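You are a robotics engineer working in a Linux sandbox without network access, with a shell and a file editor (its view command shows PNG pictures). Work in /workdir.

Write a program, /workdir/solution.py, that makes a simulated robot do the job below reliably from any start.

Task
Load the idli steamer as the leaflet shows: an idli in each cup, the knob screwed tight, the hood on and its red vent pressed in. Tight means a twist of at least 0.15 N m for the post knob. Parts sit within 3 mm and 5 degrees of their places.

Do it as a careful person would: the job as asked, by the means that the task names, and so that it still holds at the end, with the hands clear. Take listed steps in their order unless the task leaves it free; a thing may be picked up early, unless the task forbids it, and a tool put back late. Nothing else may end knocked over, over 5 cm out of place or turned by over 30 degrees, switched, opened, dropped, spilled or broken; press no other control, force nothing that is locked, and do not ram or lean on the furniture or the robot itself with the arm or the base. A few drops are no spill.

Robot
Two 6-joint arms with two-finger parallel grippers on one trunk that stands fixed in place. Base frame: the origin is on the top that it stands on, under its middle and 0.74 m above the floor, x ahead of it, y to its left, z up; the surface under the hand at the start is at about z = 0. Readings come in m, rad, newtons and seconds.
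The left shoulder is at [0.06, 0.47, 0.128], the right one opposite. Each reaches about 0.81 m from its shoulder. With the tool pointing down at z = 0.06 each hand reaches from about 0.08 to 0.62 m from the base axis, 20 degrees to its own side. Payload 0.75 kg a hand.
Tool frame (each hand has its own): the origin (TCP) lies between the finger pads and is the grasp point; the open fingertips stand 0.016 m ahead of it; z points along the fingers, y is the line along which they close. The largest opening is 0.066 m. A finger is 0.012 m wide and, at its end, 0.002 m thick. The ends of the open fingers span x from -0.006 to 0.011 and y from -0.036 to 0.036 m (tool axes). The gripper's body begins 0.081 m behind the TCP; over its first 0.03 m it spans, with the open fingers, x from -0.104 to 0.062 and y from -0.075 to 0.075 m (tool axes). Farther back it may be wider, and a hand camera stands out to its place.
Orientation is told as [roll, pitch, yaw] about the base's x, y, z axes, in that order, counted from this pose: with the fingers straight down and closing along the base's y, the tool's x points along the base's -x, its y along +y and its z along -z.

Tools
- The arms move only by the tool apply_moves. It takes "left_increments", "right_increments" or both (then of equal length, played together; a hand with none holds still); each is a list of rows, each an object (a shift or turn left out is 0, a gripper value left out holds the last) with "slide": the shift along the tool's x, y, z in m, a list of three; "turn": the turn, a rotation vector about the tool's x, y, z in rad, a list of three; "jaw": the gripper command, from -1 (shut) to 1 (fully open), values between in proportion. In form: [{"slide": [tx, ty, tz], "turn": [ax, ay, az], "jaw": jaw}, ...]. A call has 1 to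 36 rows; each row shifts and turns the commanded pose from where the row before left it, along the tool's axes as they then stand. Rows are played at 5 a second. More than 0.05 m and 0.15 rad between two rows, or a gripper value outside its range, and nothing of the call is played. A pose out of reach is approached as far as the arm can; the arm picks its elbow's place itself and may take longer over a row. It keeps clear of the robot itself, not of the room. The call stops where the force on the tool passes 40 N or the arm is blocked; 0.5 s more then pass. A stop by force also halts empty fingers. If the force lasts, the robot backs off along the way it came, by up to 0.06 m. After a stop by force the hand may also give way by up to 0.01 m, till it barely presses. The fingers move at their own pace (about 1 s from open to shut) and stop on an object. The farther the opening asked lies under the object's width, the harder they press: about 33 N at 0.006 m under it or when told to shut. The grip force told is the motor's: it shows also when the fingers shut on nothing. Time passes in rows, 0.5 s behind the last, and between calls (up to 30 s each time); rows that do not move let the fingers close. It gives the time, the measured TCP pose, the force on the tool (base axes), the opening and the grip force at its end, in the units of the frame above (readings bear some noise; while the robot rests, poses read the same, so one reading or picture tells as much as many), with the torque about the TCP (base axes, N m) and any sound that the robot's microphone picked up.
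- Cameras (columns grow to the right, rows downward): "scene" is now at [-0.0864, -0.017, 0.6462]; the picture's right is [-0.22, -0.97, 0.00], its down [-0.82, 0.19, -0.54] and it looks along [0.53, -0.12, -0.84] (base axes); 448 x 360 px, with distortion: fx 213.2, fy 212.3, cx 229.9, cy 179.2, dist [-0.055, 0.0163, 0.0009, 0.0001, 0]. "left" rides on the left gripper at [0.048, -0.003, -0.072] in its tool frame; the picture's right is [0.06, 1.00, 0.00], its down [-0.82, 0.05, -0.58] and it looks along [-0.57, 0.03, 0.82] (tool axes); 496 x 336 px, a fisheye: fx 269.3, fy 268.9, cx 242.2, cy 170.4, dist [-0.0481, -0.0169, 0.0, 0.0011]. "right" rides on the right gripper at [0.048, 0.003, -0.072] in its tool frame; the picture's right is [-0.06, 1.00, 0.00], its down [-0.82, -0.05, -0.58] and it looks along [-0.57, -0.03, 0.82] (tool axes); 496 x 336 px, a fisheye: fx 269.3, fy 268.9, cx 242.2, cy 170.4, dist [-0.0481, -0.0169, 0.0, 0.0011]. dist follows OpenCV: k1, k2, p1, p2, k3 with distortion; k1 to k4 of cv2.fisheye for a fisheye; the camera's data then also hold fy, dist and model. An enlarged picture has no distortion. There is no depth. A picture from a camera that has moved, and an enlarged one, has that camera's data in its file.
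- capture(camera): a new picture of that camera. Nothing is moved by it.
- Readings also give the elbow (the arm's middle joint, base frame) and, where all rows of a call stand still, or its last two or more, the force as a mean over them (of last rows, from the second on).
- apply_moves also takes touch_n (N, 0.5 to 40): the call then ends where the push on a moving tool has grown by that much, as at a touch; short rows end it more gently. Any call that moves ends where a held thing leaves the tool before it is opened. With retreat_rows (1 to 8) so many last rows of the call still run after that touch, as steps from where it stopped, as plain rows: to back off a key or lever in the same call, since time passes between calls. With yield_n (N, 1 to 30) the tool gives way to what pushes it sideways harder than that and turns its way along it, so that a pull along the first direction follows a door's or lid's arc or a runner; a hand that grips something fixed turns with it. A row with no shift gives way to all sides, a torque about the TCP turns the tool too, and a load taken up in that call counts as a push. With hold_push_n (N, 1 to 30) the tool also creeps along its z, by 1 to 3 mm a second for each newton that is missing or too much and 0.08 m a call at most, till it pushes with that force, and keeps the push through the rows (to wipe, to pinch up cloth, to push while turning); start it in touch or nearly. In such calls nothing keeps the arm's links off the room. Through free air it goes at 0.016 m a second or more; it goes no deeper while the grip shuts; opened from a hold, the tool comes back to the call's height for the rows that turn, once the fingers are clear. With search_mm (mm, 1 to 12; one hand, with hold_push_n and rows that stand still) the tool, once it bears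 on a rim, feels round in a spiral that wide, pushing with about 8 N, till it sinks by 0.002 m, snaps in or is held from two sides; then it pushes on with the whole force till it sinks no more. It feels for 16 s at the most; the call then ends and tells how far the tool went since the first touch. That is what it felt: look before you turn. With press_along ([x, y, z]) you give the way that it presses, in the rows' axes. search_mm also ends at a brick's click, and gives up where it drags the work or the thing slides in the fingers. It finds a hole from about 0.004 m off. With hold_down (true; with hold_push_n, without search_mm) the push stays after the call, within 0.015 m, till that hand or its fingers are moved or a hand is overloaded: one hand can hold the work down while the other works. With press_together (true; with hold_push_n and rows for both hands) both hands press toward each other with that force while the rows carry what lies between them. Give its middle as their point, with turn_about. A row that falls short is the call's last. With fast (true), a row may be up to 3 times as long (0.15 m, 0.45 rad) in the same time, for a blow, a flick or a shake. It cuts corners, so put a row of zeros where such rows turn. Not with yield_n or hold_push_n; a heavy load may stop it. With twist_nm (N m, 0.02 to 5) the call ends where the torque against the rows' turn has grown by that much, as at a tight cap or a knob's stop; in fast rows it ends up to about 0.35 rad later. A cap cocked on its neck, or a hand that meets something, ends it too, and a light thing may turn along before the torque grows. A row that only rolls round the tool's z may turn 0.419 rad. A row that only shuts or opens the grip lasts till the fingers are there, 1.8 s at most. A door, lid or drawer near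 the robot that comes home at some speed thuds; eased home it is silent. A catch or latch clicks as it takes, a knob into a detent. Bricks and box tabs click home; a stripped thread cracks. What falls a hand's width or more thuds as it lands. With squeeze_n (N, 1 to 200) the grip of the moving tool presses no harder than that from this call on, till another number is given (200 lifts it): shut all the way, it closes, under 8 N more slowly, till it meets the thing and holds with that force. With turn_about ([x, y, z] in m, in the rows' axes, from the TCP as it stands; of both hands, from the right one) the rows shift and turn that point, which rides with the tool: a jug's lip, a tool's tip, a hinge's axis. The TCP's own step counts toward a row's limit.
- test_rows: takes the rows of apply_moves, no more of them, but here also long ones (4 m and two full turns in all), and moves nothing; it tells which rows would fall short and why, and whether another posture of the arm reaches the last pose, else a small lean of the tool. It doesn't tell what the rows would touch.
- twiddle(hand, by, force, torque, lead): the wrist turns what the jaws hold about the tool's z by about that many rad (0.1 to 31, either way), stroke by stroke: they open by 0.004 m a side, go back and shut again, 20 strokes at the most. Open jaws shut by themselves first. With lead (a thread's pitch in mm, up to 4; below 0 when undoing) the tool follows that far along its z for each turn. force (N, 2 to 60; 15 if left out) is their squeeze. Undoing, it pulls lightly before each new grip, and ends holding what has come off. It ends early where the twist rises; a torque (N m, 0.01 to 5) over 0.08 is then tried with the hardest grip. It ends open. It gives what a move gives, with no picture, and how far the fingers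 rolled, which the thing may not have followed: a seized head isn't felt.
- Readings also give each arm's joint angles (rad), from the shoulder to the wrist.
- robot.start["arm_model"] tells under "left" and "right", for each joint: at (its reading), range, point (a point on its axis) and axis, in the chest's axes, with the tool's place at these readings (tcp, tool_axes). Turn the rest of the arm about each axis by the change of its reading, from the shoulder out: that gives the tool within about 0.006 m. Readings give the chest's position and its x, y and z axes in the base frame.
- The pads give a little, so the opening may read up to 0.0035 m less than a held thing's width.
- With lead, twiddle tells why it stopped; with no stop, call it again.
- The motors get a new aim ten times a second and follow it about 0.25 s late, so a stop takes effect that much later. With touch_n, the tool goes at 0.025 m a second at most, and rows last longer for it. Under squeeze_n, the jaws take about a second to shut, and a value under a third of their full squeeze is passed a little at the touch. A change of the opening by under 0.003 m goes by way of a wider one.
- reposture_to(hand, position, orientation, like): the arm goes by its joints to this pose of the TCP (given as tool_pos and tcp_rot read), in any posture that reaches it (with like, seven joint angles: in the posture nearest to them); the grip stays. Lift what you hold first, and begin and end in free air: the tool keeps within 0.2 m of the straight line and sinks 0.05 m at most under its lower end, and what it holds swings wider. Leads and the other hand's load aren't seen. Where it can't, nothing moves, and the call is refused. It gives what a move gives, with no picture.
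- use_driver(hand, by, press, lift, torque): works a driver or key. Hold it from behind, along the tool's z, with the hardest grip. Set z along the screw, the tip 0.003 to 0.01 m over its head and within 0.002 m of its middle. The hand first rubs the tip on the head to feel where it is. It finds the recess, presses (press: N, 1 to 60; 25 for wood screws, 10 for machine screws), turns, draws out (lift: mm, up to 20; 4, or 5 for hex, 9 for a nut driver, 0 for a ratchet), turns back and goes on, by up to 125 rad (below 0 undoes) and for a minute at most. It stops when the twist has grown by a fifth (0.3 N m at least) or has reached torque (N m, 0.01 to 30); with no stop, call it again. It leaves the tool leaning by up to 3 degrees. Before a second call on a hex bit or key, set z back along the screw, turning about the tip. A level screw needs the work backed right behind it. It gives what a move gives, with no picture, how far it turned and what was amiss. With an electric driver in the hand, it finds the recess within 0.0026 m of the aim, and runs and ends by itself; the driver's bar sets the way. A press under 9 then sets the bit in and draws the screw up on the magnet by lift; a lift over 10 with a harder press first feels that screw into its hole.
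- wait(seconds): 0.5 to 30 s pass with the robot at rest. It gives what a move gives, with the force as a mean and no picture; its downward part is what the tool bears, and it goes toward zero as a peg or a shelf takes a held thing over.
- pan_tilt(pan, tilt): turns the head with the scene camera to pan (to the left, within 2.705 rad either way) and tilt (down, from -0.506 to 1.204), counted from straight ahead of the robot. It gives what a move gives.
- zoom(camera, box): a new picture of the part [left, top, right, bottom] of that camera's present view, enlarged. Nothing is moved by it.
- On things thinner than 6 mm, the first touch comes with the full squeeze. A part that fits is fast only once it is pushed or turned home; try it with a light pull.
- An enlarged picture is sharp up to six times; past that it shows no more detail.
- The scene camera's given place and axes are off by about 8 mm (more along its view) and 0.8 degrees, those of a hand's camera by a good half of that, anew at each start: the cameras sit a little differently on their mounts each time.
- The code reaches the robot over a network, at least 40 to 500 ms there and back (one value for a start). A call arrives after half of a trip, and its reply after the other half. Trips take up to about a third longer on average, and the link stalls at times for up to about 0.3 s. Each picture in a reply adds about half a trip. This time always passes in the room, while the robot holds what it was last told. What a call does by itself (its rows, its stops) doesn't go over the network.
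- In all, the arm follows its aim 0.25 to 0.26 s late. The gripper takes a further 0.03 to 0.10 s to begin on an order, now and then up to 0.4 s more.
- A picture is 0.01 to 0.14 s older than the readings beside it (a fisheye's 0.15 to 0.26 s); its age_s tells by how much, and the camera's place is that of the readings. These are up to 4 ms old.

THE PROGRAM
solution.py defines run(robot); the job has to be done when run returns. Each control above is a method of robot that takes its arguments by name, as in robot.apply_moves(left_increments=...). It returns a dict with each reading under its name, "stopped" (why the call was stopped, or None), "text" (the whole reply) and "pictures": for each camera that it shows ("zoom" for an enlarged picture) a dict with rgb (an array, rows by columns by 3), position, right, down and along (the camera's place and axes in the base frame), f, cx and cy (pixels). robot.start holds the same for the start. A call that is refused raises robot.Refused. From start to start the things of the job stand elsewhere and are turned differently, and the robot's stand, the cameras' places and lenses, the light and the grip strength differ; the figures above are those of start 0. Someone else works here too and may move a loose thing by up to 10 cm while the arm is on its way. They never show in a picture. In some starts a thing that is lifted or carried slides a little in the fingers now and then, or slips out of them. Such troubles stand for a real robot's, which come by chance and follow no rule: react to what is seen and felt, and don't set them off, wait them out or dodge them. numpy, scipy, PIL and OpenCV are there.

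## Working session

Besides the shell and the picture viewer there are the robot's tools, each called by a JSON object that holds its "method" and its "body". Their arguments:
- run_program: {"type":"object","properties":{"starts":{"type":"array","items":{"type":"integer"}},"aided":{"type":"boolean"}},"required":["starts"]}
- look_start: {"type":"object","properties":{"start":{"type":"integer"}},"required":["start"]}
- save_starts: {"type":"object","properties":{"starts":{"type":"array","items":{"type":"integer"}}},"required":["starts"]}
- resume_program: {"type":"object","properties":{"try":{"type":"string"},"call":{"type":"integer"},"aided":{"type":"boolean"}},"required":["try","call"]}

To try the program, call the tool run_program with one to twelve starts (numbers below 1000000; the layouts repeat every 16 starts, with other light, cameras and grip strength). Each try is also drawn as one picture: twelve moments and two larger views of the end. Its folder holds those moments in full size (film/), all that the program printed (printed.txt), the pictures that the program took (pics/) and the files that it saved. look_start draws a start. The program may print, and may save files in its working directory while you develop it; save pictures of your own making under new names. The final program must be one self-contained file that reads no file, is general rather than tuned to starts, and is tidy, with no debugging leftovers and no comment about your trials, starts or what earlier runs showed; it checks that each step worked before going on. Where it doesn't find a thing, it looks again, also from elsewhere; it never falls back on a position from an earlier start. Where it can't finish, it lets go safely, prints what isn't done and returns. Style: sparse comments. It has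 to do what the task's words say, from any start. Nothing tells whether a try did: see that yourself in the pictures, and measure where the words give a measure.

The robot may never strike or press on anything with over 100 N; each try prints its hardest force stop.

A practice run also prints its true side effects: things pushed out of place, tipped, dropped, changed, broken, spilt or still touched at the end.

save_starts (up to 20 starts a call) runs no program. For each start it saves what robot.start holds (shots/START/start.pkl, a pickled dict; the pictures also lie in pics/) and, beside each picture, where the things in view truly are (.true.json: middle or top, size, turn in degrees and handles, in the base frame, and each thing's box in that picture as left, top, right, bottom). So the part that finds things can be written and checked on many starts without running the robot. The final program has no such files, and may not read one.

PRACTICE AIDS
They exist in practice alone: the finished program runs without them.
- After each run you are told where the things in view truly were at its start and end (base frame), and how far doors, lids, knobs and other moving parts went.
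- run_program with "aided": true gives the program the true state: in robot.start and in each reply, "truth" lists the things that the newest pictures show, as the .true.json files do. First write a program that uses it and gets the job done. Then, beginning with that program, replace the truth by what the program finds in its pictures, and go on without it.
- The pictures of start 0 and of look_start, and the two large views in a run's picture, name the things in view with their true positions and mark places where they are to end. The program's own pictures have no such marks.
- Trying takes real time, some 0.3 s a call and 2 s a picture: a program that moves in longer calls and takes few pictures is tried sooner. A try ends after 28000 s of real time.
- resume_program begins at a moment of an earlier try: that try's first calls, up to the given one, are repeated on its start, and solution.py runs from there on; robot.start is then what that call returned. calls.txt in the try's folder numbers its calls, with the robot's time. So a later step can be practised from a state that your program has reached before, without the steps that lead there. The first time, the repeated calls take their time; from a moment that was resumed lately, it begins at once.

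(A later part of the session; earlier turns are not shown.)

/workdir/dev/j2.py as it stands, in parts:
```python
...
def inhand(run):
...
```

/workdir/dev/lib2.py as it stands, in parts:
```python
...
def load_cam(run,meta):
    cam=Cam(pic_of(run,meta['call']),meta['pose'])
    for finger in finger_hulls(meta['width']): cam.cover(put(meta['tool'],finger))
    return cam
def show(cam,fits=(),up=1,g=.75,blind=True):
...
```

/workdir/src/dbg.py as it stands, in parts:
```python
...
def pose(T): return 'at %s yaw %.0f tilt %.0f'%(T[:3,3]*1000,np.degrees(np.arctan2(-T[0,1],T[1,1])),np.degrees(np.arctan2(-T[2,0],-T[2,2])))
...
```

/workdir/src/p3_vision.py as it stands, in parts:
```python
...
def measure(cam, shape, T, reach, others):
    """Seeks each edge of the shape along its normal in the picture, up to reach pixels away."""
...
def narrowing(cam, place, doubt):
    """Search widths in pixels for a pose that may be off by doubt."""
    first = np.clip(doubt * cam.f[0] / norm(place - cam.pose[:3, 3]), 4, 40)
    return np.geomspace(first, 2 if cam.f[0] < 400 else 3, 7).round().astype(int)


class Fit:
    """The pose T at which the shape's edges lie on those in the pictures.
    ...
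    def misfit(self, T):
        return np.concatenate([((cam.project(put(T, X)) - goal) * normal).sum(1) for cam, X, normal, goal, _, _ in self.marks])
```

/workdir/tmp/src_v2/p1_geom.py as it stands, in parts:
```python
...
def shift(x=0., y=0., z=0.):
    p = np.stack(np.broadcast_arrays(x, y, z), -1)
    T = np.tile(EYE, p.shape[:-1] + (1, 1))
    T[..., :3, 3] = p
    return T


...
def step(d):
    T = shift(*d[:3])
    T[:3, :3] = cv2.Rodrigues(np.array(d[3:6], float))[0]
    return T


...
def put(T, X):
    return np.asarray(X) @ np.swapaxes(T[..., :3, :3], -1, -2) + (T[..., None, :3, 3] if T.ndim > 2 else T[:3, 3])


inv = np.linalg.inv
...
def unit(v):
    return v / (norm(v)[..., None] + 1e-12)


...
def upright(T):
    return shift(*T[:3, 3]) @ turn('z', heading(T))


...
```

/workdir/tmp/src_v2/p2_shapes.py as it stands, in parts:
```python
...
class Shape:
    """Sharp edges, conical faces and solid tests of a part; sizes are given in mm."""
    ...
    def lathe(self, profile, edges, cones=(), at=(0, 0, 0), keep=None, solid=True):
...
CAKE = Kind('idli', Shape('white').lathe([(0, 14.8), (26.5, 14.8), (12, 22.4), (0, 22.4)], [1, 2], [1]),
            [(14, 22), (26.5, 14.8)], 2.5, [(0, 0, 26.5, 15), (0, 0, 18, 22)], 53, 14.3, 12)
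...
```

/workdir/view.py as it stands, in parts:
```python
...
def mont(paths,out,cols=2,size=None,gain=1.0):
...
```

View /workdir/tmp/v.png

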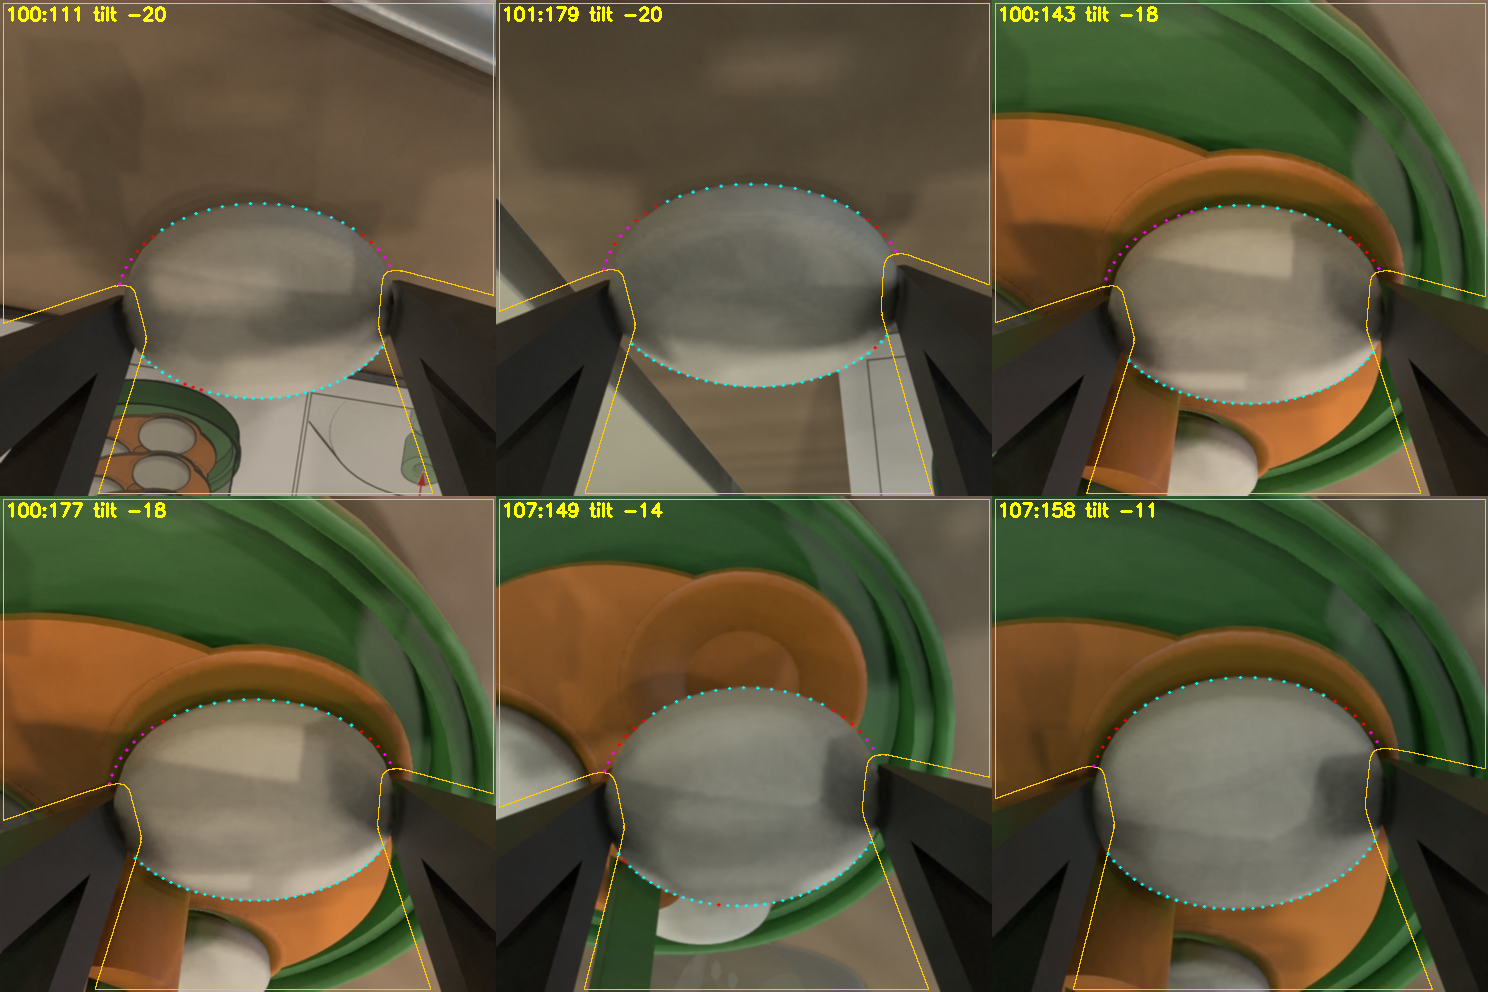

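```bash
cd /workdir && cat > dev/j5.py <<'EOF'
from lib2 import *
from j2 import inhand,strength
data=[]
for s in range(100,108):
    run='015_start%d'%s
    for f,kind,t,prev in inhand(run):
        if kind.name!='idli' or t['tilt']>1: continue
        T0=f['guess']; grip=inv(f['meta']['tool'])@T0; tl=np.degrees(np.arctan2(grip[0,2],-grip[2,2]))
        if 'take' in prev['who']: data.append((tl,load_cam(run,f['meta']),upright(T0)))
data.sort(key=lambda d:d[0]); print([round(d[0]) for d in data])
low=[d for d in data if d[0]<-13][:14]
def test(profile,edges,cones,data):
    sh=Shape('white').lathe(profile,edges,cones); R=[];S=[];Z=[]
    for tl,cam,T0 in data:
        fit=Fit([cam],sh,T0,narrowing(cam,T0[:3,3],.003),(.004,.004,.004,.004,.004,.001),pivot=shift(0,0,.0143))
        r=fit.misfit(fit.T); R.append(np.mean(np.minimum(np.abs(r),3))); S.append(fit.share); Z.append(fit.T[2,3]-T0[2,3])
    return '%.3f %.3f dz %.1f'%(np.mean(R),np.mean(S),np.mean(Z)*1000)
print('old',test([(0, 14.8), (26.5, 14.8), (12, 22.4), (0, 22.4)], [1, 2], [1],low))
for rb in (9,11,12,13,14,16):
    print(rb,test([(0,0),(rb,0),(26.5, 14.8), (12, 22.4), (0, 22.4)], [1, 2,3], [1,2],low))
for rm,zm in ((20,7),(21,7),(22,7),(23,7),(24,10),(25,11),(26,12)):
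  for rb in (9,12):
    print(rb,rm,zm,test([(0,0),(rb,0),(rm,zm),(26.5, 14.8), (12, 22.4), (0, 22.4)], [1, 2,3,4], [1,2,3],low))
EOF
OMP_NUM_THREADS=1 python3 dev/j5.py
```

```text
[-21, -20, -20, -20, -20, -20, -20, -16, -15, -15, -15, -15, -15, -15, -15, -15, -15, -11, -10, -10, -10, -10, -10, -10, -10, -10, -10, -6, -5, -5, 0, 0, 5, 10, 10, 10, 10, 10, 10, 10, 10, 10, 10, 11, 15, 15, 16, 20, 21, 24, 25, 25, 25, 25, 25, 25, 25, 25, 25, 25, 25, 25, 25, 25, 25, 25, 25, 25]
old 0.987 0.768 dz 1.5
9 0.987 0.768 dz 1.5
11 0.976 0.768 dz 1.4
12 0.991 0.767 dz 1.5
13 0.973 0.771 dz 1.5
14 1.007 0.765 dz 1.5
16 1.048 0.757 dz 1.3
9 20 7 1.008 0.753 dz 1.5
12 20 7 1.008 0.753 dz 1.5
9 21 7 1.080 0.731 dz 1.5
12 21 7 1.080 0.731 dz 1.5
9 22 7 1.091 0.721 dz 1.8
12 22 7 1.091 0.721 dz 1.8
9 23 7 1.075 0.728 dz 1.9
12 23 7 1.075 0.728 dz 1.9
9 24 10 1.033 0.759 dz 1.4
12 24 10 1.033 0.759 dz 1.4
9 25 11 1.087 0.736 dz 1.6
12 25 11 1.087 0.736 dz 1.6
9 26 12 0.965 0.784 dz 1.3
12 26 12 0.965 0.784 dz 1.3
```

```bash
cd /workdir && cat > dev/j6.py <<'EOF'
from lib2 import *
from j2 import inhand,strength
ims=[]
for spec in sys.argv[1:]:
    s,c=spec.split(':'); run='015_start'+s
    for f,kind,t,prev in inhand(run):
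        if f['meta']['call']!=int(c): continue
        cam=load_cam(run,f['meta']); T0=upright(f['guess'])
        sh=Shape('white').lathe([(0,0),(12,0),(26,12),(26.5, 14.8), (12, 22.4), (0, 22.4)], [1, 2,3,4], [1,2,3])
        fit=Fit([cam],sh,T0,narrowing(cam,T0[:3,3],.006),(.008,.008,.008,.004,.004,.001),pivot=shift(0,0,.0143))
        print(spec,fit.share,put(inv(f['meta']['tool'])@fit.T,CAKE.middle)*1000,f['meta']['width'],cam.f, (put(fit.T,[0,0,.0112])-t['centre'])*1000)
        im=show(cam,[fit],up=2,g=.5,blind=False)[300:900,150:900]; ims.append(im)
mont(ims,'tmp/v.png',2,750)
EOF
python3 dev/j6.py 100:111 101:179 100:143 107:149 && echo ok
```

```text
100:111 0.5789473684210527 [ 3.68 -0.77  7.12] 0.052 [478. 478.] [-13.42  -8.81   6.08]
101:179 0.6233766233766234 [6.36 1.37 4.1 ] 0.0515 [568. 568.] [-11.78   2.42   7.47]
100:143 0.6666666666666666 [ 0.68  0.13 13.52] 0.0518 [480.9 480.9] [-3.62 -3.8  -1.04]
107:149 0.8153846153846154 [ 0.24  0.25 11.7 ] 0.0519 [517.8 517.8] [-5.06  3.88  0.88]
ok
```

View /workdir/tmp/v.png

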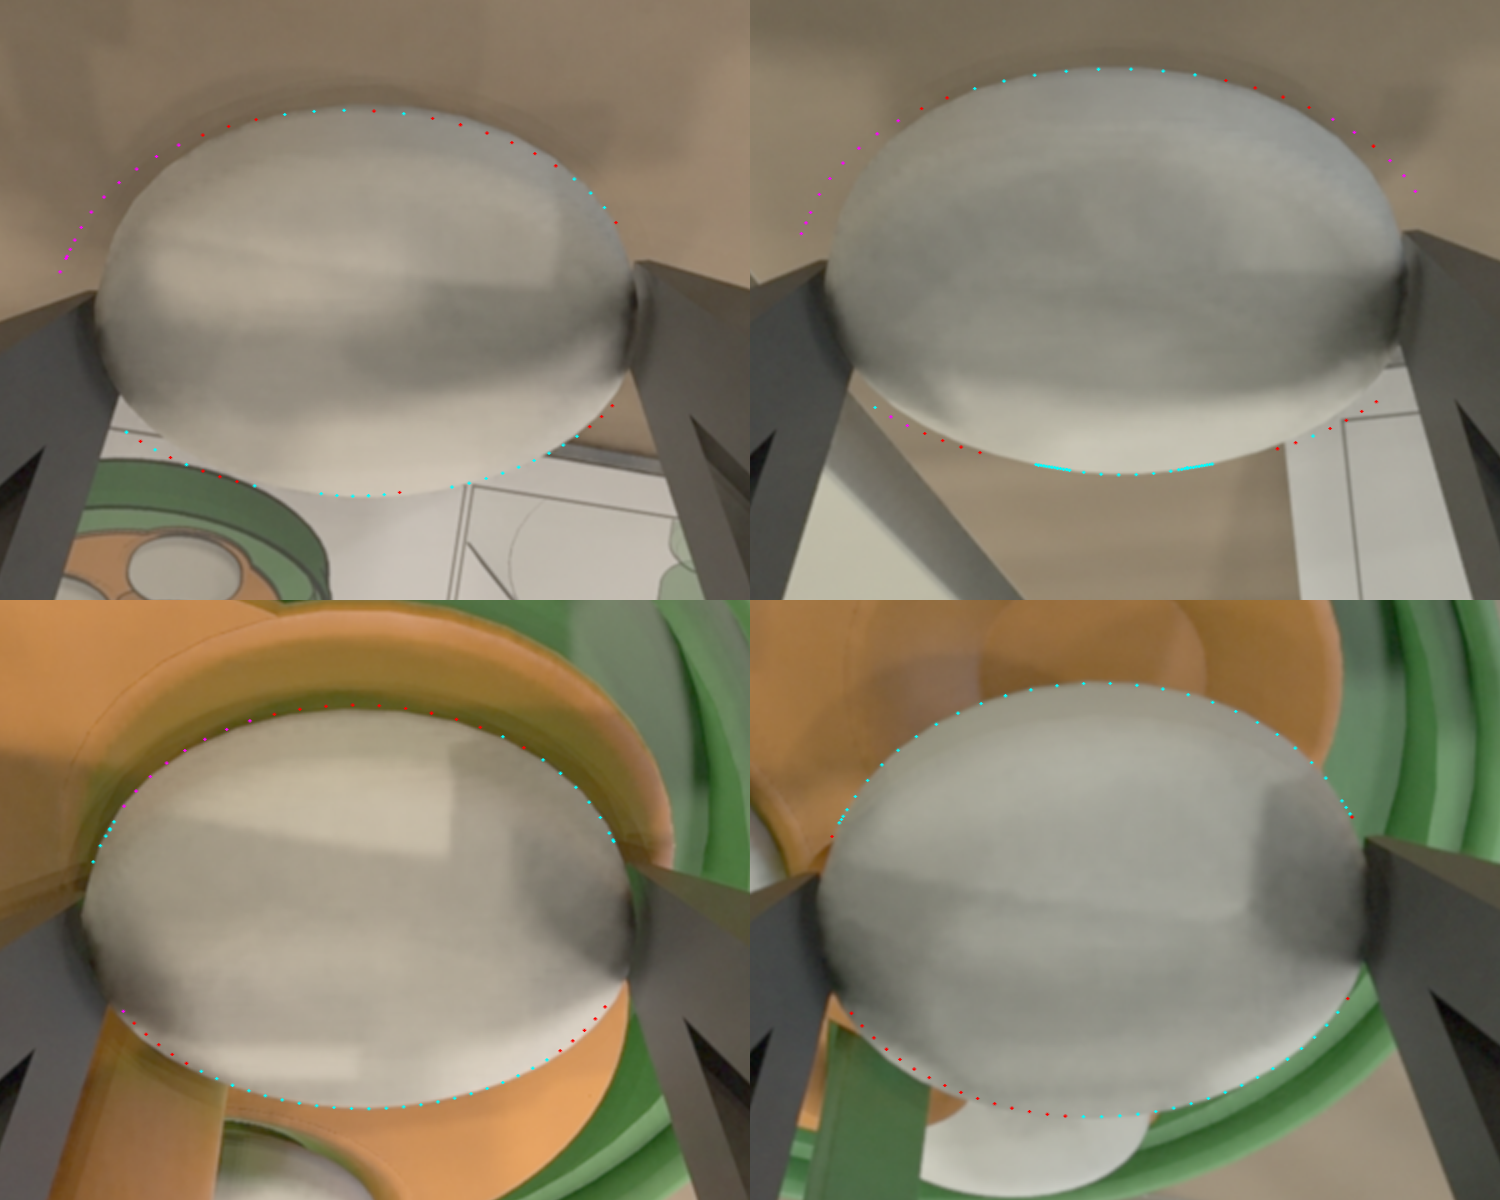

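```bash
cd /workdir && cat > dev/j7.py <<'EOF'
from lib2 import *
from j2 import inhand,strength
from scipy.optimize import minimize
data=[]
for s in range(100,108):
    run='015_start%d'%s
    for f,kind,t,prev in inhand(run):
        if kind.name!='idli' or t['tilt']>1: continue
        T0=f['guess']; grip=inv(f['meta']['tool'])@T0; tl=np.degrees(np.arctan2(grip[0,2],-grip[2,2]))
        if 'take' in prev['who']: data.append((tl,load_cam(run,f['meta']),upright(T0)))
data.sort(key=lambda d:d[0])
def profile(rb,zr,rt,H=22.4,R=26.5):
    a=np.radians([0,25,45,62,77,90])
    return [(0,0)]+[(rb+(R-rb)*np.sin(x),zr*(1-np.cos(x))) for x in a]+[(rt+(R-rt)*np.sin(x),zr+(H-zr)*np.cos(x)) for x in a[-2::-1]]+[(0,H)]
def shape(P): return Shape('white').lathe(P,range(1,len(P)-1),[])
def test(P,data,keep=None):
    sh=shape(P); R=[];S=[];Z=[]
    for tl,cam,T0 in data:
        fit=Fit([cam],sh,T0,narrowing(cam,T0[:3,3],.003),(.004,.004,.004,.01,.01,.001),pivot=shift(0,0,.0143))
        r=fit.misfit(fit.T); R.append(np.mean(np.minimum(np.abs(r),3))); S.append(fit.share); Z.append(fit.T[2,3]-T0[2,3])
        if keep is not None: keep.append(fit)
    return '%.3f %.3f dz %.1f sd %.1f'%(np.mean(R),np.mean(S),np.median(Z)*1000,np.std(Z)*1000)
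if __name__=='__main__':
  for rb,zr,rt in [(0,11.2,0),(0,14.8,0),(6,11.2,0),(6,14,0),(12,11.2,0),(12,14,0),(6,11.2,6),(10,11.2,10),(6,8,0),(12,8,0)]:
    print(rb,zr,rt,'|',test(profile(rb+.01,zr,rt+.01),data[:14]),'|',test(profile(rb+.01,zr,rt+.01),data[20:44:2]),'|',test(profile(rb+.01,zr,rt+.01),data[-20::2]))
EOF
OMP_NUM_THREADS=1 python3 dev/j7.py
```

```text
0 11.2 0 | 0.846 0.823 dz 2.4 sd 1.2 | 0.551 0.919 dz 2.8 sd 0.5 | 0.277 0.988 dz 3.5 sd 0.5
0 14.8 0 | 0.705 0.885 dz -0.2 sd 1.5 | 0.500 0.926 dz 0.0 sd 0.5 | 0.251 0.990 dz 0.2 sd 0.5
6 11.2 0 | 0.799 0.841 dz 2.0 sd 1.6 | 0.602 0.892 dz 2.8 sd 0.6 | 0.277 0.988 dz 3.5 sd 0.5
6 14 0 | 0.608 0.911 dz 0.6 sd 1.0 | 0.530 0.912 dz 0.7 sd 0.5 | 0.256 0.990 dz 1.0 sd 0.5
12 11.2 0 | 0.746 0.865 dz 1.9 sd 1.5 | 0.600 0.892 dz 2.8 sd 0.6 | 0.277 0.988 dz 3.5 sd 0.5
12 14 0 | 0.564 0.926 dz 0.5 sd 1.2 | 0.485 0.931 dz 0.6 sd 0.4 | 0.256 0.990 dz 1.0 sd 0.5
6 11.2 6 | 0.870 0.818 dz 1.0 sd 0.8 | 0.586 0.906 dz 2.4 sd 0.7 | 0.258 0.990 dz 3.1 sd 0.6
10 11.2 10 | 0.933 0.804 dz 0.0 sd 1.1 | 0.674 0.888 dz 1.9 sd 0.7 | 0.259 0.985 dz 2.8 sd 0.6
6 8 0 | 0.886 0.793 dz 2.1 sd 1.5 | 0.817 0.837 dz 4.7 sd 2.3 | 0.270 0.988 dz 6.1 sd 0.6
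12 8 0 | 0.899 0.802 dz 2.3 sd 1.5 | 0.779 0.850 dz 4.5 sd 2.3 | 0.270 0.988 dz 6.1 sd 0.6
```

```bash
cd /workdir && cat > dev/j8.py <<'EOF'
from j7 import *
fits=[]; print(test(profile(12,14.4,.01),data,fits))
knots=np.radians(np.arange(-60,61,10)); obs=[]
for (tl,cam,T0),fit in zip(data,fits):
    _,X,n,goal,w,rim=measure(cam,shape(profile(12,14.4,.01)),fit.T,4,())
    k=(w>.8); goal,n=goal[k],n[k]
    ray=lambda uv: np.c_[(uv-cam.centre)/cam.f,np.ones(len(uv))]@cam.pose[:3,:3].T
    assert cam.model in (None,'pinhole'),cam.model
    a=ray(goal); b=ray(goal+n[:,::-1]*[1,-1]); N=unit(np.cross(a,b)); N*=np.sign((N*(ray(goal+n)-a)).sum(1))[:,None]
    obs.append((N,cam.pose[:3,3]-T0[:3,3]))
def res(x):
    h=x[:len(knots)]; c=x[len(knots):].reshape(-1,5); out=[]
    for (N,e),d in zip(obs,c):
        N2=N@step([0,0,0,d[3]*.01,d[4]*.01,0])[:3,:3]
        from scipy.interpolate import CubicSpline
        r=(N@(e*1000-d[:3])-CubicSpline(knots,h)(np.arcsin(N2[:,2])))/.15
        out+= [r/(1+(r/2)**2)**.25, d[:3]/[3,3,1.5], d[3:]/1.5]
    return np.concatenate(out+[[(h[6]-26.5)*100],np.diff(h,3)*.3])
P=np.array(profile(12,14.4,.01)); h0=(np.c_[np.cos(knots),np.sin(knots)]@P.T).max(1)
from scipy.sparse import lil_matrix
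x0=np.r_[h0,np.zeros(5*len(obs))]; S=lil_matrix((len(res(x0)),len(x0))); S[:,:len(knots)]=1; i=0
for j,(N,e) in enumerate(obs): S[i:i+len(N)+5,len(knots)+5*j:len(knots)+5*j+5]=1; i+=len(N)+5
r=least_squares(res,x0,jac_sparsity=S,max_nfev=30); h=r.x[:len(knots)]
print(np.degrees(knots)); print(h0); print(h); print(np.histogram(np.degrees(np.arcsin(np.concatenate([N[:,2] for N,e in obs]))),np.arange(-65,66,10))[0])
from scipy.interpolate import CubicSpline
cs=CubicSpline(knots,h); d=cs(knots,1)
print('r',h*np.cos(knots)-d*np.sin(knots)); print('z',h*np.sin(knots)+d*np.cos(knots)); print('rms',np.sqrt(np.mean(r.fun**2)))
EOF
cd dev && OMP_NUM_THREADS=1 python3 j8.py
```

```text
0.423 0.948 dz 0.3 sd 0.8
[-60. -50. -40. -30. -20. -10.   0.  10.  20.  30.  40.  50.  60.]
[ 7.9  11.07 14.34 17.66 20.74 23.79 26.5  28.6  29.83 30.46 30.19 29.01 27.42]
[ 5.51  9.92 14.27 18.04 21.34 24.07 26.5  28.65 29.95 30.52 30.25 29.14 27.28]
[  0   0  65 266 261 202 305 641 812 390 291 399 237]
r [23.59 26.1  25.98 25.74 25.95 26.22 26.5  26.45 26.36 25.94 25.76 25.35 24.44]
z [ 7.25  8.95  8.77  8.5   8.91 10.08 13.51 14.98 15.16 16.11 16.36 16.76 17.39]
rms 0.4813693838707973
```

```bash
cd /workdir && cat > dev/j9.py <<'EOF'
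from j7 import *
import j7
for P,edges,cones in (([(0,0),(12,0),(25.8,8.6),(26.5,14.6),(25.5,16.7),(22,18.7),(12,21.4),(0,22.4)],[2,3,4,5],[2,3]),
  ([(0,0),(12,0),(25.9,8.6),(26.5,14.8),(25.2,16.9),(12,21.4),(0,22.4)],[2,3,4],[2]),
  ([(0,0),(12,0),(26,8.7),(26.4,15.6),(12,22.4),(0,22.4)],[2,3],[2]),):
    j7.shape=lambda P: Shape('white').lathe(P,edges,cones)
    print(test(P,data[:14]),'|',test(P,data[20:44:2]),'|',test(P,data[-20::2]))
EOF
cd dev && OMP_NUM_THREADS=1 python3 j9.py
```

```text
0.352 0.973 dz 0.0 sd 1.0 | 0.384 0.966 dz 0.3 sd 0.4 | 0.239 0.992 dz 0.4 sd 0.5
0.341 0.976 dz 0.0 sd 1.0 | 0.388 0.963 dz 0.4 sd 0.4 | 0.239 0.992 dz 0.2 sd 0.5
0.481 0.948 dz 0.1 sd 1.0 | 0.473 0.943 dz -0.1 sd 0.4 | 0.239 0.992 dz -0.2 sd 0.5
```

```bash
cd /workdir && dev/lg 015 101 "> screw_knob" 48 200 | sed 's/(\[//g; s/\])//g'
```

```text
 724.5  > screw_knob
 725.8   press 13 q6 -0.01 tw -0.00 Mz 0.02 F [2.2 1.9 8.3] w 27.4 tcp [ 407.4 -164.6  174.7] [0.408, -0.165, 0.079], -88.0), 0.408, -0.165, 0.164], -56.0)]
 733.8   roll q6 2.08 tw 0.05 Mz 0.04 F [ 0.9  1.9 10.8] w 27.4 tcp [ 406.7 -165.3  174.6] [0.408, -0.165, 0.079], -88.0), 0.408, -0.165, 0.164], -176.0)]
 735.2   press 13 q6 2.08 tw -0.00 Mz 0.04 F [ 4.2  3.5 12.8] w 27.4 tcp [ 406.6 -165.4  174.3] [0.408, -0.165, 0.079], -88.0), 0.408, -0.165, 0.164], -176.0)]
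 738.3   roll q6 2.69 tw 0.10 Mz 0.02 F [1.2 1.  9.4] w 27.3 tcp [ 406.2 -165.3  174.3] [0.408, -0.165, 0.079], -88.0), 0.408, -0.165, 0.164], 149.0)]
 739.6   press 0 q6 2.69 tw -0.04 Mz -0.02 F [-0.4 -0.4 -4. ] w 27.3 tcp [ 406.3 -165.5  174.4] [0.408, -0.165, 0.079], -88.0), 0.408, -0.165, 0.164], 149.0)]
 744.7   roll q6 -2.69 tw -0.11 Mz 0.00 F [1.7 1.8 0.1] w 53.4 tcp [ 407.1 -165.2  175.4] [0.408, -0.165, 0.079], -88.0), 0.408, -0.165, 0.164], 149.0)]
 744.7   f133_genexpr green share 1.00 n 80 at [ 406.4 -165.4  152.6] moved [-0.1 -0.2 -0.1] lean 0.2 turned 0.0
 751.6   press 13 q6 -2.70 tw -0.00 Mz 0.02 F [ 5.7  4.8 12.5] w 27.4 tcp [ 405.1 -165.8  175.8] [0.408, -0.165, 0.079], -88.0), 0.408, -0.165, 0.164], 149.0)]
 759.5   roll q6 -0.61 tw 0.16 Mz 0.02 F [ 7.4  6.5 10.8] w 27.4 tcp [ 406.  -165.4  175.3] [0.407, -0.167, 0.079], -88.0), 0.407, -0.167, 0.163], 30.0)]
 760.9   press 13 q6 -0.61 tw -0.01 Mz -0.02 F [ 5.6  5.1 13.1] w 27.4 tcp [ 406.  -165.5  174.9] [0.407, -0.167, 0.079], -88.0), 0.407, -0.167, 0.163], 30.0)]
 768.9   roll q6 1.47 tw 0.15 Mz 0.05 F [2.  0.7 8.5] w 27.3 tcp [ 406.3 -167.5  174.6] [0.407, -0.167, 0.079], -88.0), 0.407, -0.167, 0.163], -88.0)]
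 770.2   press 13 q6 1.47 tw 0.02 Mz -0.03 F [3.3 1.9 9.5] w 27.3 tcp [ 406.3 -167.5  174.5] [0.407, -0.167, 0.079], -88.0), 0.407, -0.167, 0.163], -88.0)]
 775.1   roll q6 2.69 tw 0.18 Mz 0.04 F [ 0.  -1.   6.4] w 27.2 tcp [ 405.  -168.2  174.1] [0.407, -0.167, 0.079], -88.0), 0.407, -0.167, 0.163], -157.0)]
 776.5   press 0 q6 2.68 tw 0.02 Mz -0.03 F [-0.6  1.4  0. ] w 27.2 tcp [ 404.9 -168.3  174.2] [0.406, -0.167, 0.079], -88.0), 0.406, -0.167, 0.163], -157.0)]
 781.6   roll q6 -2.69 tw -0.01 Mz 0.01 F [ 2.4  2.  -0.4] w 54.2 tcp [ 405.2 -168.7  173.2] [0.406, -0.167, 0.079], -88.0), 0.406, -0.167, 0.163], -156.0)]
 781.6   f134_genexpr green share 0.96 n 80 at [ 404.8 -167.3  151.5] moved [-0.6 -0.2  0.8] lean 0.3 turned 0.0
 787.2   press 13 q6 -2.69 tw -0.00 Mz 0.00 F [3.6 3.5 9.9] w 27.6 tcp [ 403.  -167.5  174.5] [0.406, -0.167, 0.079], -88.0), 0.406, -0.167, 0.163], -156.0)]
 795.1   roll q6 -0.61 tw 0.11 Mz 0.02 F [6.2 6.5 8.2] w 27.5 tcp [ 403.6 -166.3  174.4] [0.404, -0.168, 0.079], -87.0), 0.404, -0.168, 0.163], 84.0)]
 796.5   press 13 q6 -0.61 tw 0.02 Mz 0.00 F [3.7 4.2 8.2] w 27.5 tcp [ 403.3 -165.9  174.3] [0.404, -0.168, 0.079], -87.0), 0.404, -0.168, 0.162], 84.0)]
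 804.5   roll q6 1.48 tw 0.12 Mz 0.06 F [ 1.3 -0.6  9.5] w 27.5 tcp [ 403.9 -169.2  173. ] [0.404, -0.168, 0.079], -87.0), 0.404, -0.168, 0.162], -37.0)]
 805.8   press 13 q6 1.48 tw 0.00 Mz 0.02 F [-0.6 -0.1  6.7] w 27.5 tcp [ 403.8 -169.1  173. ] [0.404, -0.168, 0.079], -87.0), 0.404, -0.168, 0.162], -37.0)]
 810.7   roll q6 2.69 tw 0.10 Mz 0.04 F [-2.3 -2.  11.1] w 27.5 tcp [ 401.8 -169.6  172.4] [0.404, -0.168, 0.079], -87.0), 0.404, -0.168, 0.162], -106.0)]
 812.1   press 0 q6 2.68 tw 0.06 Mz -0.03 F [-0.4 -0.7 -0.6] w 27.5 tcp [ 401.8 -169.6  172.5] [0.404, -0.168, 0.079], -87.0), 0.404, -0.168, 0.162], -106.0)]
 817.3   roll q6 -2.70 tw 0.03 Mz -0.01 F [2.3 1.8 0.6] w 54.4 tcp [ 401.5 -169.5  173.7] [0.404, -0.168, 0.079], -87.0), 0.404, -0.168, 0.162], -106.0)]
 817.3   f135_genexpr green share 0.96 n 80 at [ 402.1 -167.9  150.6] moved [-0.4  0.4  1.6] lean 0.2 turned 0.0
 822.8   press 13 q6 -2.70 tw 0.00 Mz 0.00 F [-0.1 -0.3  9.5] w 27.9 tcp [ 400.4 -168.2  174. ] [0.404, -0.168, 0.079], -87.0), 0.404, -0.168, 0.162], -105.0)]
 830.7   roll q6 -0.60 tw 0.05 Mz 0.06 F [2.9 2.5 6.1] w 27.9 tcp [ 402.  -167.3  173.6] [0.403, -0.169, 0.079], -87.0), 0.403, -0.169, 0.161], 135.0)]
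 832.1   press 13 q6 -0.60 tw 0.01 Mz -0.05 F [2.4 2.7 7.4] w 27.9 tcp [ 402.  -167.3  173.3] [0.403, -0.169, 0.079], -87.0), 0.403, -0.169, 0.161], 135.0)]
 840.0   roll q6 1.49 tw 0.10 Mz 0.08 F [-2.3 -2.9  6.8] w 27.9 tcp [ 403.2 -170.5  172.9] [0.403, -0.169, 0.079], -87.0), 0.403, -0.169, 0.161], 15.0)]
 841.3   press 13 q6 1.49 tw -0.00 Mz 0.00 F [ 3.2  3.  13.2] w 27.9 tcp [ 403.  -170.6  172.8] [0.402, -0.169, 0.079], -87.0), 0.403, -0.169, 0.161], 15.0)]
 846.3   roll q6 2.69 tw 0.11 Mz 0.05 F [-2.8 -3.2  9.2] w 27.9 tcp [ 400.8 -170.5  172.3] [0.403, -0.169, 0.079], -87.0), 0.403, -0.169, 0.161], -53.0)]
 847.6   press 0 q6 2.69 tw 0.02 Mz -0.03 F [0.8 1.8 0.1] w 27.9 tcp [ 400.7 -170.6  172.4] [0.403, -0.169, 0.079], -87.0), 0.403, -0.169, 0.161], -53.0)]
 852.7   roll q6 -2.70 tw 0.00 Mz 0.00 F [1.5 0.3 0. ] w 53.6 tcp [ 400.1 -170.8  172.5] [0.403, -0.169, 0.079], -87.0), 0.403, -0.169, 0.161], -53.0)]
 852.7   f136_genexpr green share 0.97 n 80 at [ 400.8 -169.5  149.5] moved [-0.7 -0.4  0.5] lean 0.5 turned 0.0
 858.3   press 13 q6 -2.71 tw 0.00 Mz -0.04 F [0.5 1.1 7.7] w 26.8 tcp [ 399.8 -168.9  172.8] [0.402, -0.169, 0.079], -87.0), 0.402, -0.169, 0.161], -53.0)]
 866.3   roll q6 -0.62 tw 0.13 Mz 0.05 F [ 1.7 -0.4  5.9] w 26.8 tcp [ 400.6 -168.3  172.3] [0.402, -0.17, 0.079], -87.0), 0.402, -0.17, 0.16], -173.0)]
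 867.6   press 13 q6 -0.62 tw -0.02 Mz -0.07 F [1.8 1.4 9.3] w 26.8 tcp [ 400.4 -168.1  172.3] [0.402, -0.17, 0.079], -87.0), 0.402, -0.17, 0.16], -173.0)]
 875.5   roll q6 1.47 tw 0.10 Mz 0.03 F [ 0.1 -0.9  9.6] w 26.8 tcp [ 401.  -170.   171.6] [0.401, -0.17, 0.079], -87.0), 0.401, -0.17, 0.16], 67.0)]
 876.9   press 13 q6 1.47 tw -0.00 Mz -0.01 F [-0.4 -0.5  7.7] w 26.8 tcp [ 400.9 -170.   171.6] [0.401, -0.17, 0.079], -87.0), 0.401, -0.17, 0.16], 67.0)]
 881.9   roll q6 2.68 tw 0.16 Mz 0.04 F [-0.8 -1.5  6.3] w 26.8 tcp [ 399.8 -169.7  171.5] [0.401, -0.17, 0.079], -87.0), 0.401, -0.17, 0.16], -2.0)]
 883.2   press 0 q6 2.69 tw -0.02 Mz -0.07 F [1.9 2.  1.6] w 26.8 tcp [ 399.9 -169.9  171.5] [0.401, -0.17, 0.079], -87.0), 0.401, -0.169, 0.16], -2.0)]
 888.3   roll q6 -2.70 tw -0.01 Mz -0.05 F [2.4 2.3 1. ] w 54.1 tcp [ 400.2 -169.4  172.9] [0.401, -0.169, 0.079], -87.0), 0.401, -0.169, 0.16], -2.0)]
 888.3   f137_genexpr green share 1.00 n 80 at [ 399.9 -169.8  148.6] moved [-0.4 -0.4  0.9] lean 0.3 turned -0.0
 895.0   press 13 q6 -2.70 tw 0.01 Mz 0.01 F [ 3.2  3.5 10.6] w 27.6 tcp [ 398.6 -169.4  171.1] [0.401, -0.17, 0.079], -87.0), 0.401, -0.17, 0.16], -2.0)]
 902.9   roll q6 -0.62 tw 0.14 Mz 0.05 F [5.6 4.1 9.2] w 27.6 tcp [ 399.7 -168.7  170.3] [0.401, -0.171, 0.079], -88.0), 0.401, -0.171, 0.159], -122.0)]
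 904.3   press 13 q6 -0.61 tw -0.04 Mz -0.04 F [ 2.7  2.8 11.2] w 27.6 tcp [ 399.7 -168.8  169.9] [0.401, -0.171, 0.079], -88.0), 0.401, -0.171, 0.159], -122.0)]
 912.2   roll q6 1.47 tw 0.14 Mz 0.02 F [ 0.1 -1.3  8.6] w 27.6 tcp [ 400.5 -171.9  169.5] [0.4, -0.171, 0.079], -88.0), 0.4, -0.171, 0.159], 118.0)]
```

```bash
cd /workdir && for s in 100 102 103 104 105 106 107; do echo == $s; awk '/> screw_knob/{f=1} /> put_hood/{f=0} f' runs/015_start$s/dbg.txt | grep -E "press|roll" | awk '{printf "%s%s q%s Mz%s z%s | ", substr($2,1,1), ($2=="press"?$3:""), ($2=="press"?$5:$4), ($2=="press"?$9:$8), gensub(/.*tcp \[[^]]* ([0-9.]+) *\].*/,"\\1",1)}' | cut -c1-1300; echo; done
```

```text
== 100
p13 q0.02 Mz0.03 z173.9 | r q2.11 Mz0.00 z173.5 | p13 q2.11 Mz0.00 z173.5 | r q2.69 Mz0.02 z173.1 | p0 q2.69 Mz-0.01 z173.4 | r q-2.69 Mz0.00 z173.6 | p13 q-2.69 Mz0.03 z176.8 | r q-0.59 Mz0.05 z176.5 | p13 q-0.59 Mz0.04 z176.4 | r q1.50 Mz0.06 z175.8 | p13 q1.50 Mz0.01 z175.7 | r q2.69 Mz0.04 z175.5 | p0 q2.69 Mz-0.01 z175.6 | r q-2.70 Mz-0.01 z177.2 | p13 q-2.70 Mz-0.02 z176.8 | r q-0.61 Mz0.07 z176.3 | p13 q-0.61 Mz0.01 z176.3 | r q1.48 Mz0.02 z175.8 | p13 q1.48 Mz-0.06 z175.7 | r q2.69 Mz0.04 z175.9 | p0 q2.69 Mz-0.08 z176. | r q-2.69 Mz0.04 z177.2 | p13 q-2.70 Mz-0.05 z174.6 | r q-0.61 Mz0.05 z173.8 | p13 q-0.62 Mz-0.02 z173.8 | r q1.47 Mz0.01 z173.5 | p13 q1.47 Mz-0.04 z173.7 | r q2.69 Mz0.02 z173.6 | p0 q2.68 Mz-0.01 z173.7 | r q-2.69 Mz-0.01 z174.8 | p13 q-2.71 Mz-0.04 z173.1 | r q-0.62 Mz0.04 z172.7 | p13 q-0.62 Mz-0.01 z172.7 | r q1.46 Mz0.03 z172. | p13 q1.45 Mz-0.05 z172. | r q2.69 Mz-0.01 z171.7 | p0 q2.68 Mz-0.06 z171.7 | r q-2.70 Mz0.01 z172.5 | p13 q-2.72 Mz-0.04 z171.9 | r q-0.64 Mz0.00 z171.1 | p13 q-0.65 Mz-0.01 z171.1 | r q1.44 Mz0.02 z170.5 | p13 q1.42 Mz-0.06 z170.5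 | r q2.69 Mz0.00 z170.4 | p0 q2.68 Mz0.00 z170.4 | r q-2.70 Mz-0.02 z169.9 | p13 q-2.72 Mz-0.05 z169.8 | r q-0.64 Mz0.04 z169. | p13 q-0.65 Mz-0.05 z169. | r q1.43 Mz0.06 z168.7 | p13 q1.42 Mz-0.

== 102
p13 q0.05 Mz0.01 z174.9 | r q2.14 Mz0.06 z174.1 | p13 q2.14 Mz0.01 z174. | r q2.69 Mz0.05 z174.1 | p0 q2.69 Mz-0.02 z174.2 | r q-2.69 Mz0.00 z171.9 | p13 q-2.69 Mz-0.02 z174.4 | r q-0.60 Mz0.05 z173.8 | p13 q-0.60 Mz0.00 z173.8 | r q1.49 Mz0.03 z173.3 | p13 q1.49 Mz0.00 z173.3 | r q2.68 Mz0.06 z173. | p0 q2.68 Mz-0.03 z173.2 | r q-2.70 Mz0.04 z173.4 | p13 q-2.70 Mz0.00 z175.1 | r q-0.61 Mz0.02 z174.5 | p13 q-0.61 Mz0.00 z174.3 | r q1.48 Mz0.05 z174.3 | p13 q1.48 Mz-0.02 z174.3 | r q2.69 Mz0.02 z174. | p0 q2.69 Mz-0.01 z174.1 | r q-2.69 Mz0.02 z177.1 | p13 q-2.70 Mz-0.02 z175.2 | r q-0.61 Mz0.07 z174.5 | p13 q-0.61 Mz0.01 z174.5 | r q1.48 Mz0.03 z173.8 | p13 q1.48 Mz0.01 z173.8 | r q2.69 Mz0.03 z173.7 | p0 q2.69 Mz-0.03 z173.5 | r q-2.70 Mz-0.02 z173.4 | p13 q-2.70 Mz-0.01 z172.8 | r q-0.61 Mz0.04 z171.9 | p13 q-0.61 Mz0.01 z171.9 | r q1.47 Mz0.04 z170.8 | p13 q1.47 Mz-0.01 z170.9 | r q2.68 Mz0.04 z170.7 | p0 q2.68 Mz0.02 z171.1 | r q-2.70 Mz0.01 z174.3 | p13 q-2.71 Mz-0.04 z172.1 | r q-0.62 Mz0.04 z171.5 | p13 q-0.62 Mz-0.02 z171.3 | r q1.47 Mz-0.02 z171. | p13 q1.47 Mz-0.05 z170.7 | r q2.68 Mz0.05 z170.1 | p0 q2.69 Mz-0.04 z170.2 | r q-2.70 Mz0.01 z171. | p13 q-2.71 Mz-0.03 z170.5 | r q-0.62 Mz0.03 z170.3 | p13 q-0.62 Mz-0.04 z170. | r q1.47 Mz0.02 z169.3 | p13 q1.46 Mz-0.02 z16

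== 103
p13 q0.05 Mz0.03 z174.9 | r q2.14 Mz0.06 z174.1 | p13 q2.14 Mz0.03 z174.1 | r q2.69 Mz0.00 z174. | p0 q2.69 Mz-0.01 z174. | r q-2.70 Mz-0.02 z174.7 | p13 q-2.70 Mz0.02 z176.2 | r q-0.61 Mz0.05 z175.5 | p13 q-0.61 Mz0.03 z175.7 | r q1.48 Mz0.06 z175.1 | p13 q1.48 Mz0.02 z175.1 | r q2.69 Mz0.01 z174.9 | p0 q2.69 Mz0.00 z174.8 | r q-2.70 Mz-0.01 z174.9 | p13 q-2.70 Mz0.00 z175. | r q-0.61 Mz0.02 z174.5 | p13 q-0.61 Mz-0.04 z174.4 | r q1.47 Mz0.04 z173.7 | p13 q1.47 Mz-0.06 z173.8 | r q2.68 Mz0.02 z173.3 | p0 q2.68 Mz0.00 z173.4 | r q-2.70 Mz0.03 z173.9 | p13 q-2.70 Mz0.01 z174.6 | r q-0.61 Mz0.06 z174.1 | p13 q-0.61 Mz-0.01 z174.1 | r q1.48 Mz0.02 z172.3 | p13 q1.48 Mz-0.01 z172.2 | r q2.69 Mz0.06 z171.7 | p0 q2.69 Mz-0.02 z171.7 | r q-2.70 Mz-0.03 z172.8 | p13 q-2.70 Mz0.01 z172.1 | r q-0.60 Mz0.02 z171.7 | p13 q-0.60 Mz0.04 z171.7 | r q1.49 Mz0.00 z170.7 | p13 q1.49 Mz-0.01 z171. | r q2.69 Mz0.03 z170.1 | p0 q2.69 Mz-0.05 z170.5 | r q-2.69 Mz0.01 z170.7 | p13 q-2.70 Mz-0.05 z172.3 | r q-0.60 Mz0.02 z172.3 | p13 q-0.61 Mz-0.04 z172.3 | r q1.48 Mz0.00 z171.5 | p13 q1.48 Mz-0.02 z171.5 | r q2.68 Mz0.04 z171.1 | p0 q2.68 Mz0.02 z171.2 | r q-2.69 Mz0.01 z171.3 | p13 q-2.70 Mz-0.04 z171.2 | r q-0.61 Mz0.03 z171.1 | p13 q-0.61 Mz-0.01 z171. | r q1.48 Mz0.01 z170.5 | p13 q1.48 Mz-0.07 z17

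== 104
p13 q-0.05 Mz0.00 z175.2 | r q2.04 Mz0.03 z174.4 | p13 q2.04 Mz0.03 z174.8 | r q2.69 Mz0.06 z174.5 | p0 q2.69 Mz0.01 z174.5 | r q-2.70 Mz0.00 z173.5 | p13 q-2.70 Mz-0.01 z175.8 | r q-0.61 Mz0.05 z175. | p13 q-0.61 Mz0.05 z175. | r q1.48 Mz0.06 z174.4 | p13 q1.48 Mz0.00 z174.3 | r q2.68 Mz0.07 z173.9 | p0 q2.68 Mz-0.01 z174.2 | r q-2.69 Mz0.03 z173.3 | p13 q-2.71 Mz-0.02 z173.4 | r q-0.61 Mz0.04 z173.2 | p13 q-0.62 Mz-0.06 z173.1 | r q1.47 Mz0.04 z172.3 | p13 q1.47 Mz-0.06 z172.5 | r q2.68 Mz0.01 z171.9 | p0 q2.67 Mz-0.03 z171.9 | r q-2.69 Mz-0.02 z172.2 | p13 q-2.70 Mz0.00 z174.5 | r q-0.61 Mz-0.02 z174.3 | p13 q-0.61 Mz-0.01 z174.3 | r q1.48 Mz0.04 z173.5 | p13 q1.47 Mz-0.07 z173.5 | r q2.69 Mz0.02 z172.8 | p0 q2.69 Mz-0.02 z172.8 | r q-2.69 Mz-0.02 z172.3 | p13 q-2.70 Mz0.02 z172.6 | r q-0.61 Mz0.04 z171.9 | p13 q-0.61 Mz-0.02 z171.9 | r q1.48 Mz0.04 z171. | p13 q1.47 Mz-0.06 z170.9 | r q2.69 Mz0.02 z170.5 | p0 q2.68 Mz-0.05 z170.4 | r q-2.69 Mz-0.03 z170.1 | p13 q-2.70 Mz-0.01 z170.9 | r q-0.61 Mz0.03 z171.1 | p13 q-0.61 Mz0.01 z171. | r q1.47 Mz0.02 z169.7 | p13 q1.47 Mz-0.02 z169.7 | r q2.69 Mz0.02 z169.2 | p0 q2.69 Mz0.00 z169.2 | r q-2.70 Mz-0.01 z169.9 | p13 q-2.71 Mz-0.04 z170.2 | r q-0.62 Mz0.05 z169.7 | p13 q-0.62 Mz-0.01 z169.7 | r q1.46 Mz0.05 z168.7 | p13 q1.46 Mz-0

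== 105
p13 q0.02 Mz-0.02 z174.7 | r q2.11 Mz0.03 z173.7 | p13 q2.11 Mz0.04 z173.6 | r q2.69 Mz0.04 z173.5 | p0 q2.69 Mz-0.01 z173.8 | r q-2.69 Mz0.04 z173. | p13 q-2.70 Mz-0.02 z177.9 | r q-0.61 Mz0.00 z177.4 | p13 q-0.61 Mz-0.04 z177.3 | r q1.48 Mz0.03 z176.6 | p13 q1.48 Mz-0.04 z176.7 | r q2.68 Mz0.01 z176.2 | p0 q2.69 Mz0.01 z176.3 | r q-2.70 Mz-0.01 z176.4 | p13 q-2.69 Mz0.01 z174.8 | r q-0.61 Mz0.01 z174.5 | p13 q-0.61 Mz0.02 z174.5 | r q1.48 Mz0.06 z173.5 | p13 q1.48 Mz-0.05 z173.5 | r q2.69 Mz0.06 z173.1 | p0 q2.68 Mz0.02 z173.2 | r q-2.70 Mz-0.03 z174.6 | p13 q-2.70 Mz-0.02 z174.4 | r q-0.62 Mz0.02 z173.7 | p13 q-0.62 Mz0.00 z173.4 | r q1.46 Mz0.05 z173. | p13 q1.46 Mz-0.03 z173. | r q2.69 Mz0.00 z172.5 | p0 q2.69 Mz-0.03 z172.6 | r q-2.70 Mz0.01 z173.1 | p13 q-2.70 Mz-0.04 z172.5 | r q-0.62 Mz0.02 z171.7 | p13 q-0.61 Mz0.01 z171.7 | r q1.47 Mz0.01 z170.8 | p13 q1.47 Mz0.02 z171. | r q2.69 Mz0.05 z170.4 | p0 q2.69 Mz0.01 z170.5 | r q-2.70 Mz-0.05 z170.6 | p13 q-2.70 Mz0.00 z171.3 | r q-0.61 Mz0.04 z170.8 | p13 q-0.61 Mz0.01 z170.8 | r q1.48 Mz0.04 z169.9 | p13 q1.48 Mz-0.02 z169.9 | r q2.69 Mz0.02 z169.6 | p0 q2.69 Mz-0.03 z169.7 | r q-2.70 Mz0.00 z170.6 | p13 q-2.69 Mz-0.01 z171.3 | r q-0.61 Mz0.04 z170.5 | p13 q-0.61 Mz-0.04 z170.5 | r q1.48 Mz0.03 z169.6 | p13 q1.48 Mz0.00 z1

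== 106
p13 q0.05 Mz-0.01 z174.3 | r q2.14 Mz0.06 z173. | p13 q2.15 Mz-0.03 z173.2 | r q2.69 Mz0.05 z172.7 | p0 q2.68 Mz0.00 z172.8 | r q-2.69 Mz0.04 z173.7 | p13 q-2.69 Mz-0.02 z175.4 | r q-0.60 Mz0.03 z174.9 | p13 q-0.60 Mz-0.01 z174.9 | r q1.49 Mz0.03 z173.9 | p13 q1.49 Mz-0.02 z173.9 | r q2.69 Mz0.05 z173.3 | p0 q2.69 Mz-0.03 z173.7 | r q-2.69 Mz0.00 z174.6 | p13 q-2.69 Mz-0.03 z174.5 | r q-0.61 Mz0.10 z175.3 | p13 q-0.60 Mz0.03 z175.3 | r q1.48 Mz0.04 z173.4 | p13 q1.48 Mz-0.05 z173.2 | r q2.69 Mz0.05 z173.1 | p0 q2.69 Mz-0.02 z173.1 | r q-2.69 Mz-0.01 z174. | p13 q-2.70 Mz-0.04 z174.5 | r q-0.61 Mz0.06 z174.1 | p13 q-0.61 Mz0.02 z174. | r q1.48 Mz-0.02 z172.8 | p13 q1.47 Mz-0.02 z172.8 | r q2.69 Mz0.01 z172.7 | p0 q2.69 Mz-0.06 z173. | r q-2.69 Mz0.03 z173.7 | p13 q-2.70 Mz0.01 z173.7 | r q-0.61 Mz-0.01 z173.5 | p13 q-0.61 Mz-0.03 z173.4 | r q1.47 Mz0.05 z172.2 | p13 q1.47 Mz-0.05 z172.5 | r q2.69 Mz0.07 z172.2 | p0 q2.69 Mz-0.05 z172. | r q-2.69 Mz-0.01 z172.7 | p13 q-2.69 Mz-0.02 z171.8 | r q-0.60 Mz0.03 z171.2 | p13 q-0.60 Mz0.03 z171.2 | r q1.49 Mz0.02 z170.3 | p13 q1.49 Mz-0.04 z170.3 | r q2.69 Mz0.05 z169.7 | p0 q2.68 Mz-0.01 z170. | r q-2.70 Mz-0.02 z170. | p13 q-2.70 Mz-0.03 z169.9 | r q-0.62 Mz0.05 z169.4 | p13 q-0.62 Mz-0.07 z169. | r q1.46 Mz0.01 z168.3 | p13 q1.46 Mz-0.

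== 107
p13 q0.00 Mz-0.02 z174.8 | r q2.10 Mz0.07 z174.3 | p13 q2.10 Mz0.03 z174.4 | r q2.70 Mz0.03 z174.4 | p0 q2.70 Mz0.01 z174.4 | r q-2.70 Mz0.00 z174.8 | p13 q-2.70 Mz-0.01 z175.7 | r q-0.61 Mz0.00 z175.5 | p13 q-0.61 Mz0.00 z175.5 | r q1.48 Mz0.01 z175. | p13 q1.48 Mz0.00 z175. | r q2.69 Mz0.02 z174.5 | p0 q2.69 Mz0.03 z174.5 | r q-2.69 Mz0.05 z174.9 | p13 q-2.70 Mz-0.01 z174.6 | r q-0.62 Mz0.01 z173.7 | p13 q-0.62 Mz-0.07 z173.7 | r q1.47 Mz0.03 z173.2 | p13 q1.47 Mz-0.04 z173.2 | r q2.68 Mz0.02 z172.8 | p0 q2.68 Mz-0.01 z173.1 | r q-2.70 Mz-0.05 z173.2 | p13 q-2.70 Mz-0.02 z174.4 | r q-0.61 Mz0.01 z173.5 | p13 q-0.62 Mz-0.01 z173.5 | r q1.47 Mz0.06 z172.9 | p13 q1.47 Mz0.00 z172.9 | r q2.69 Mz0.05 z172.4 | p0 q2.69 Mz0.03 z172.5 | r q-2.70 Mz0.01 z172.5 | p13 q-2.70 Mz0.01 z172.5 | r q-0.61 Mz0.05 z172.1 | p13 q-0.61 Mz0.02 z172. | r q1.48 Mz0.05 z171.6 | p13 q1.47 Mz-0.02 z171.6 | r q2.69 Mz0.03 z170.9 | p0 q2.69 Mz0.03 z170.9 | r q-2.69 Mz0.01 z171.4 | p13 q-2.69 Mz-0.03 z171.3 | r q-0.60 Mz0.02 z170.7 | p13 q-0.61 Mz-0.02 z170.3 | r q1.48 Mz0.07 z170. | p13 q1.48 Mz-0.04 z170. | r q2.69 Mz0.04 z169.5 | p0 q2.69 Mz0.00 z169.5 | r q-2.69 Mz0.02 z169.5 | p13 q-2.71 Mz-0.03 z170.2 | r q-0.62 Mz0.03 z169.5 | p13 q-0.63 Mz-0.03 z169.6 | r q1.46 Mz0.07 z168.9 | p13 q1.46 Mz-0.05 z168
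```

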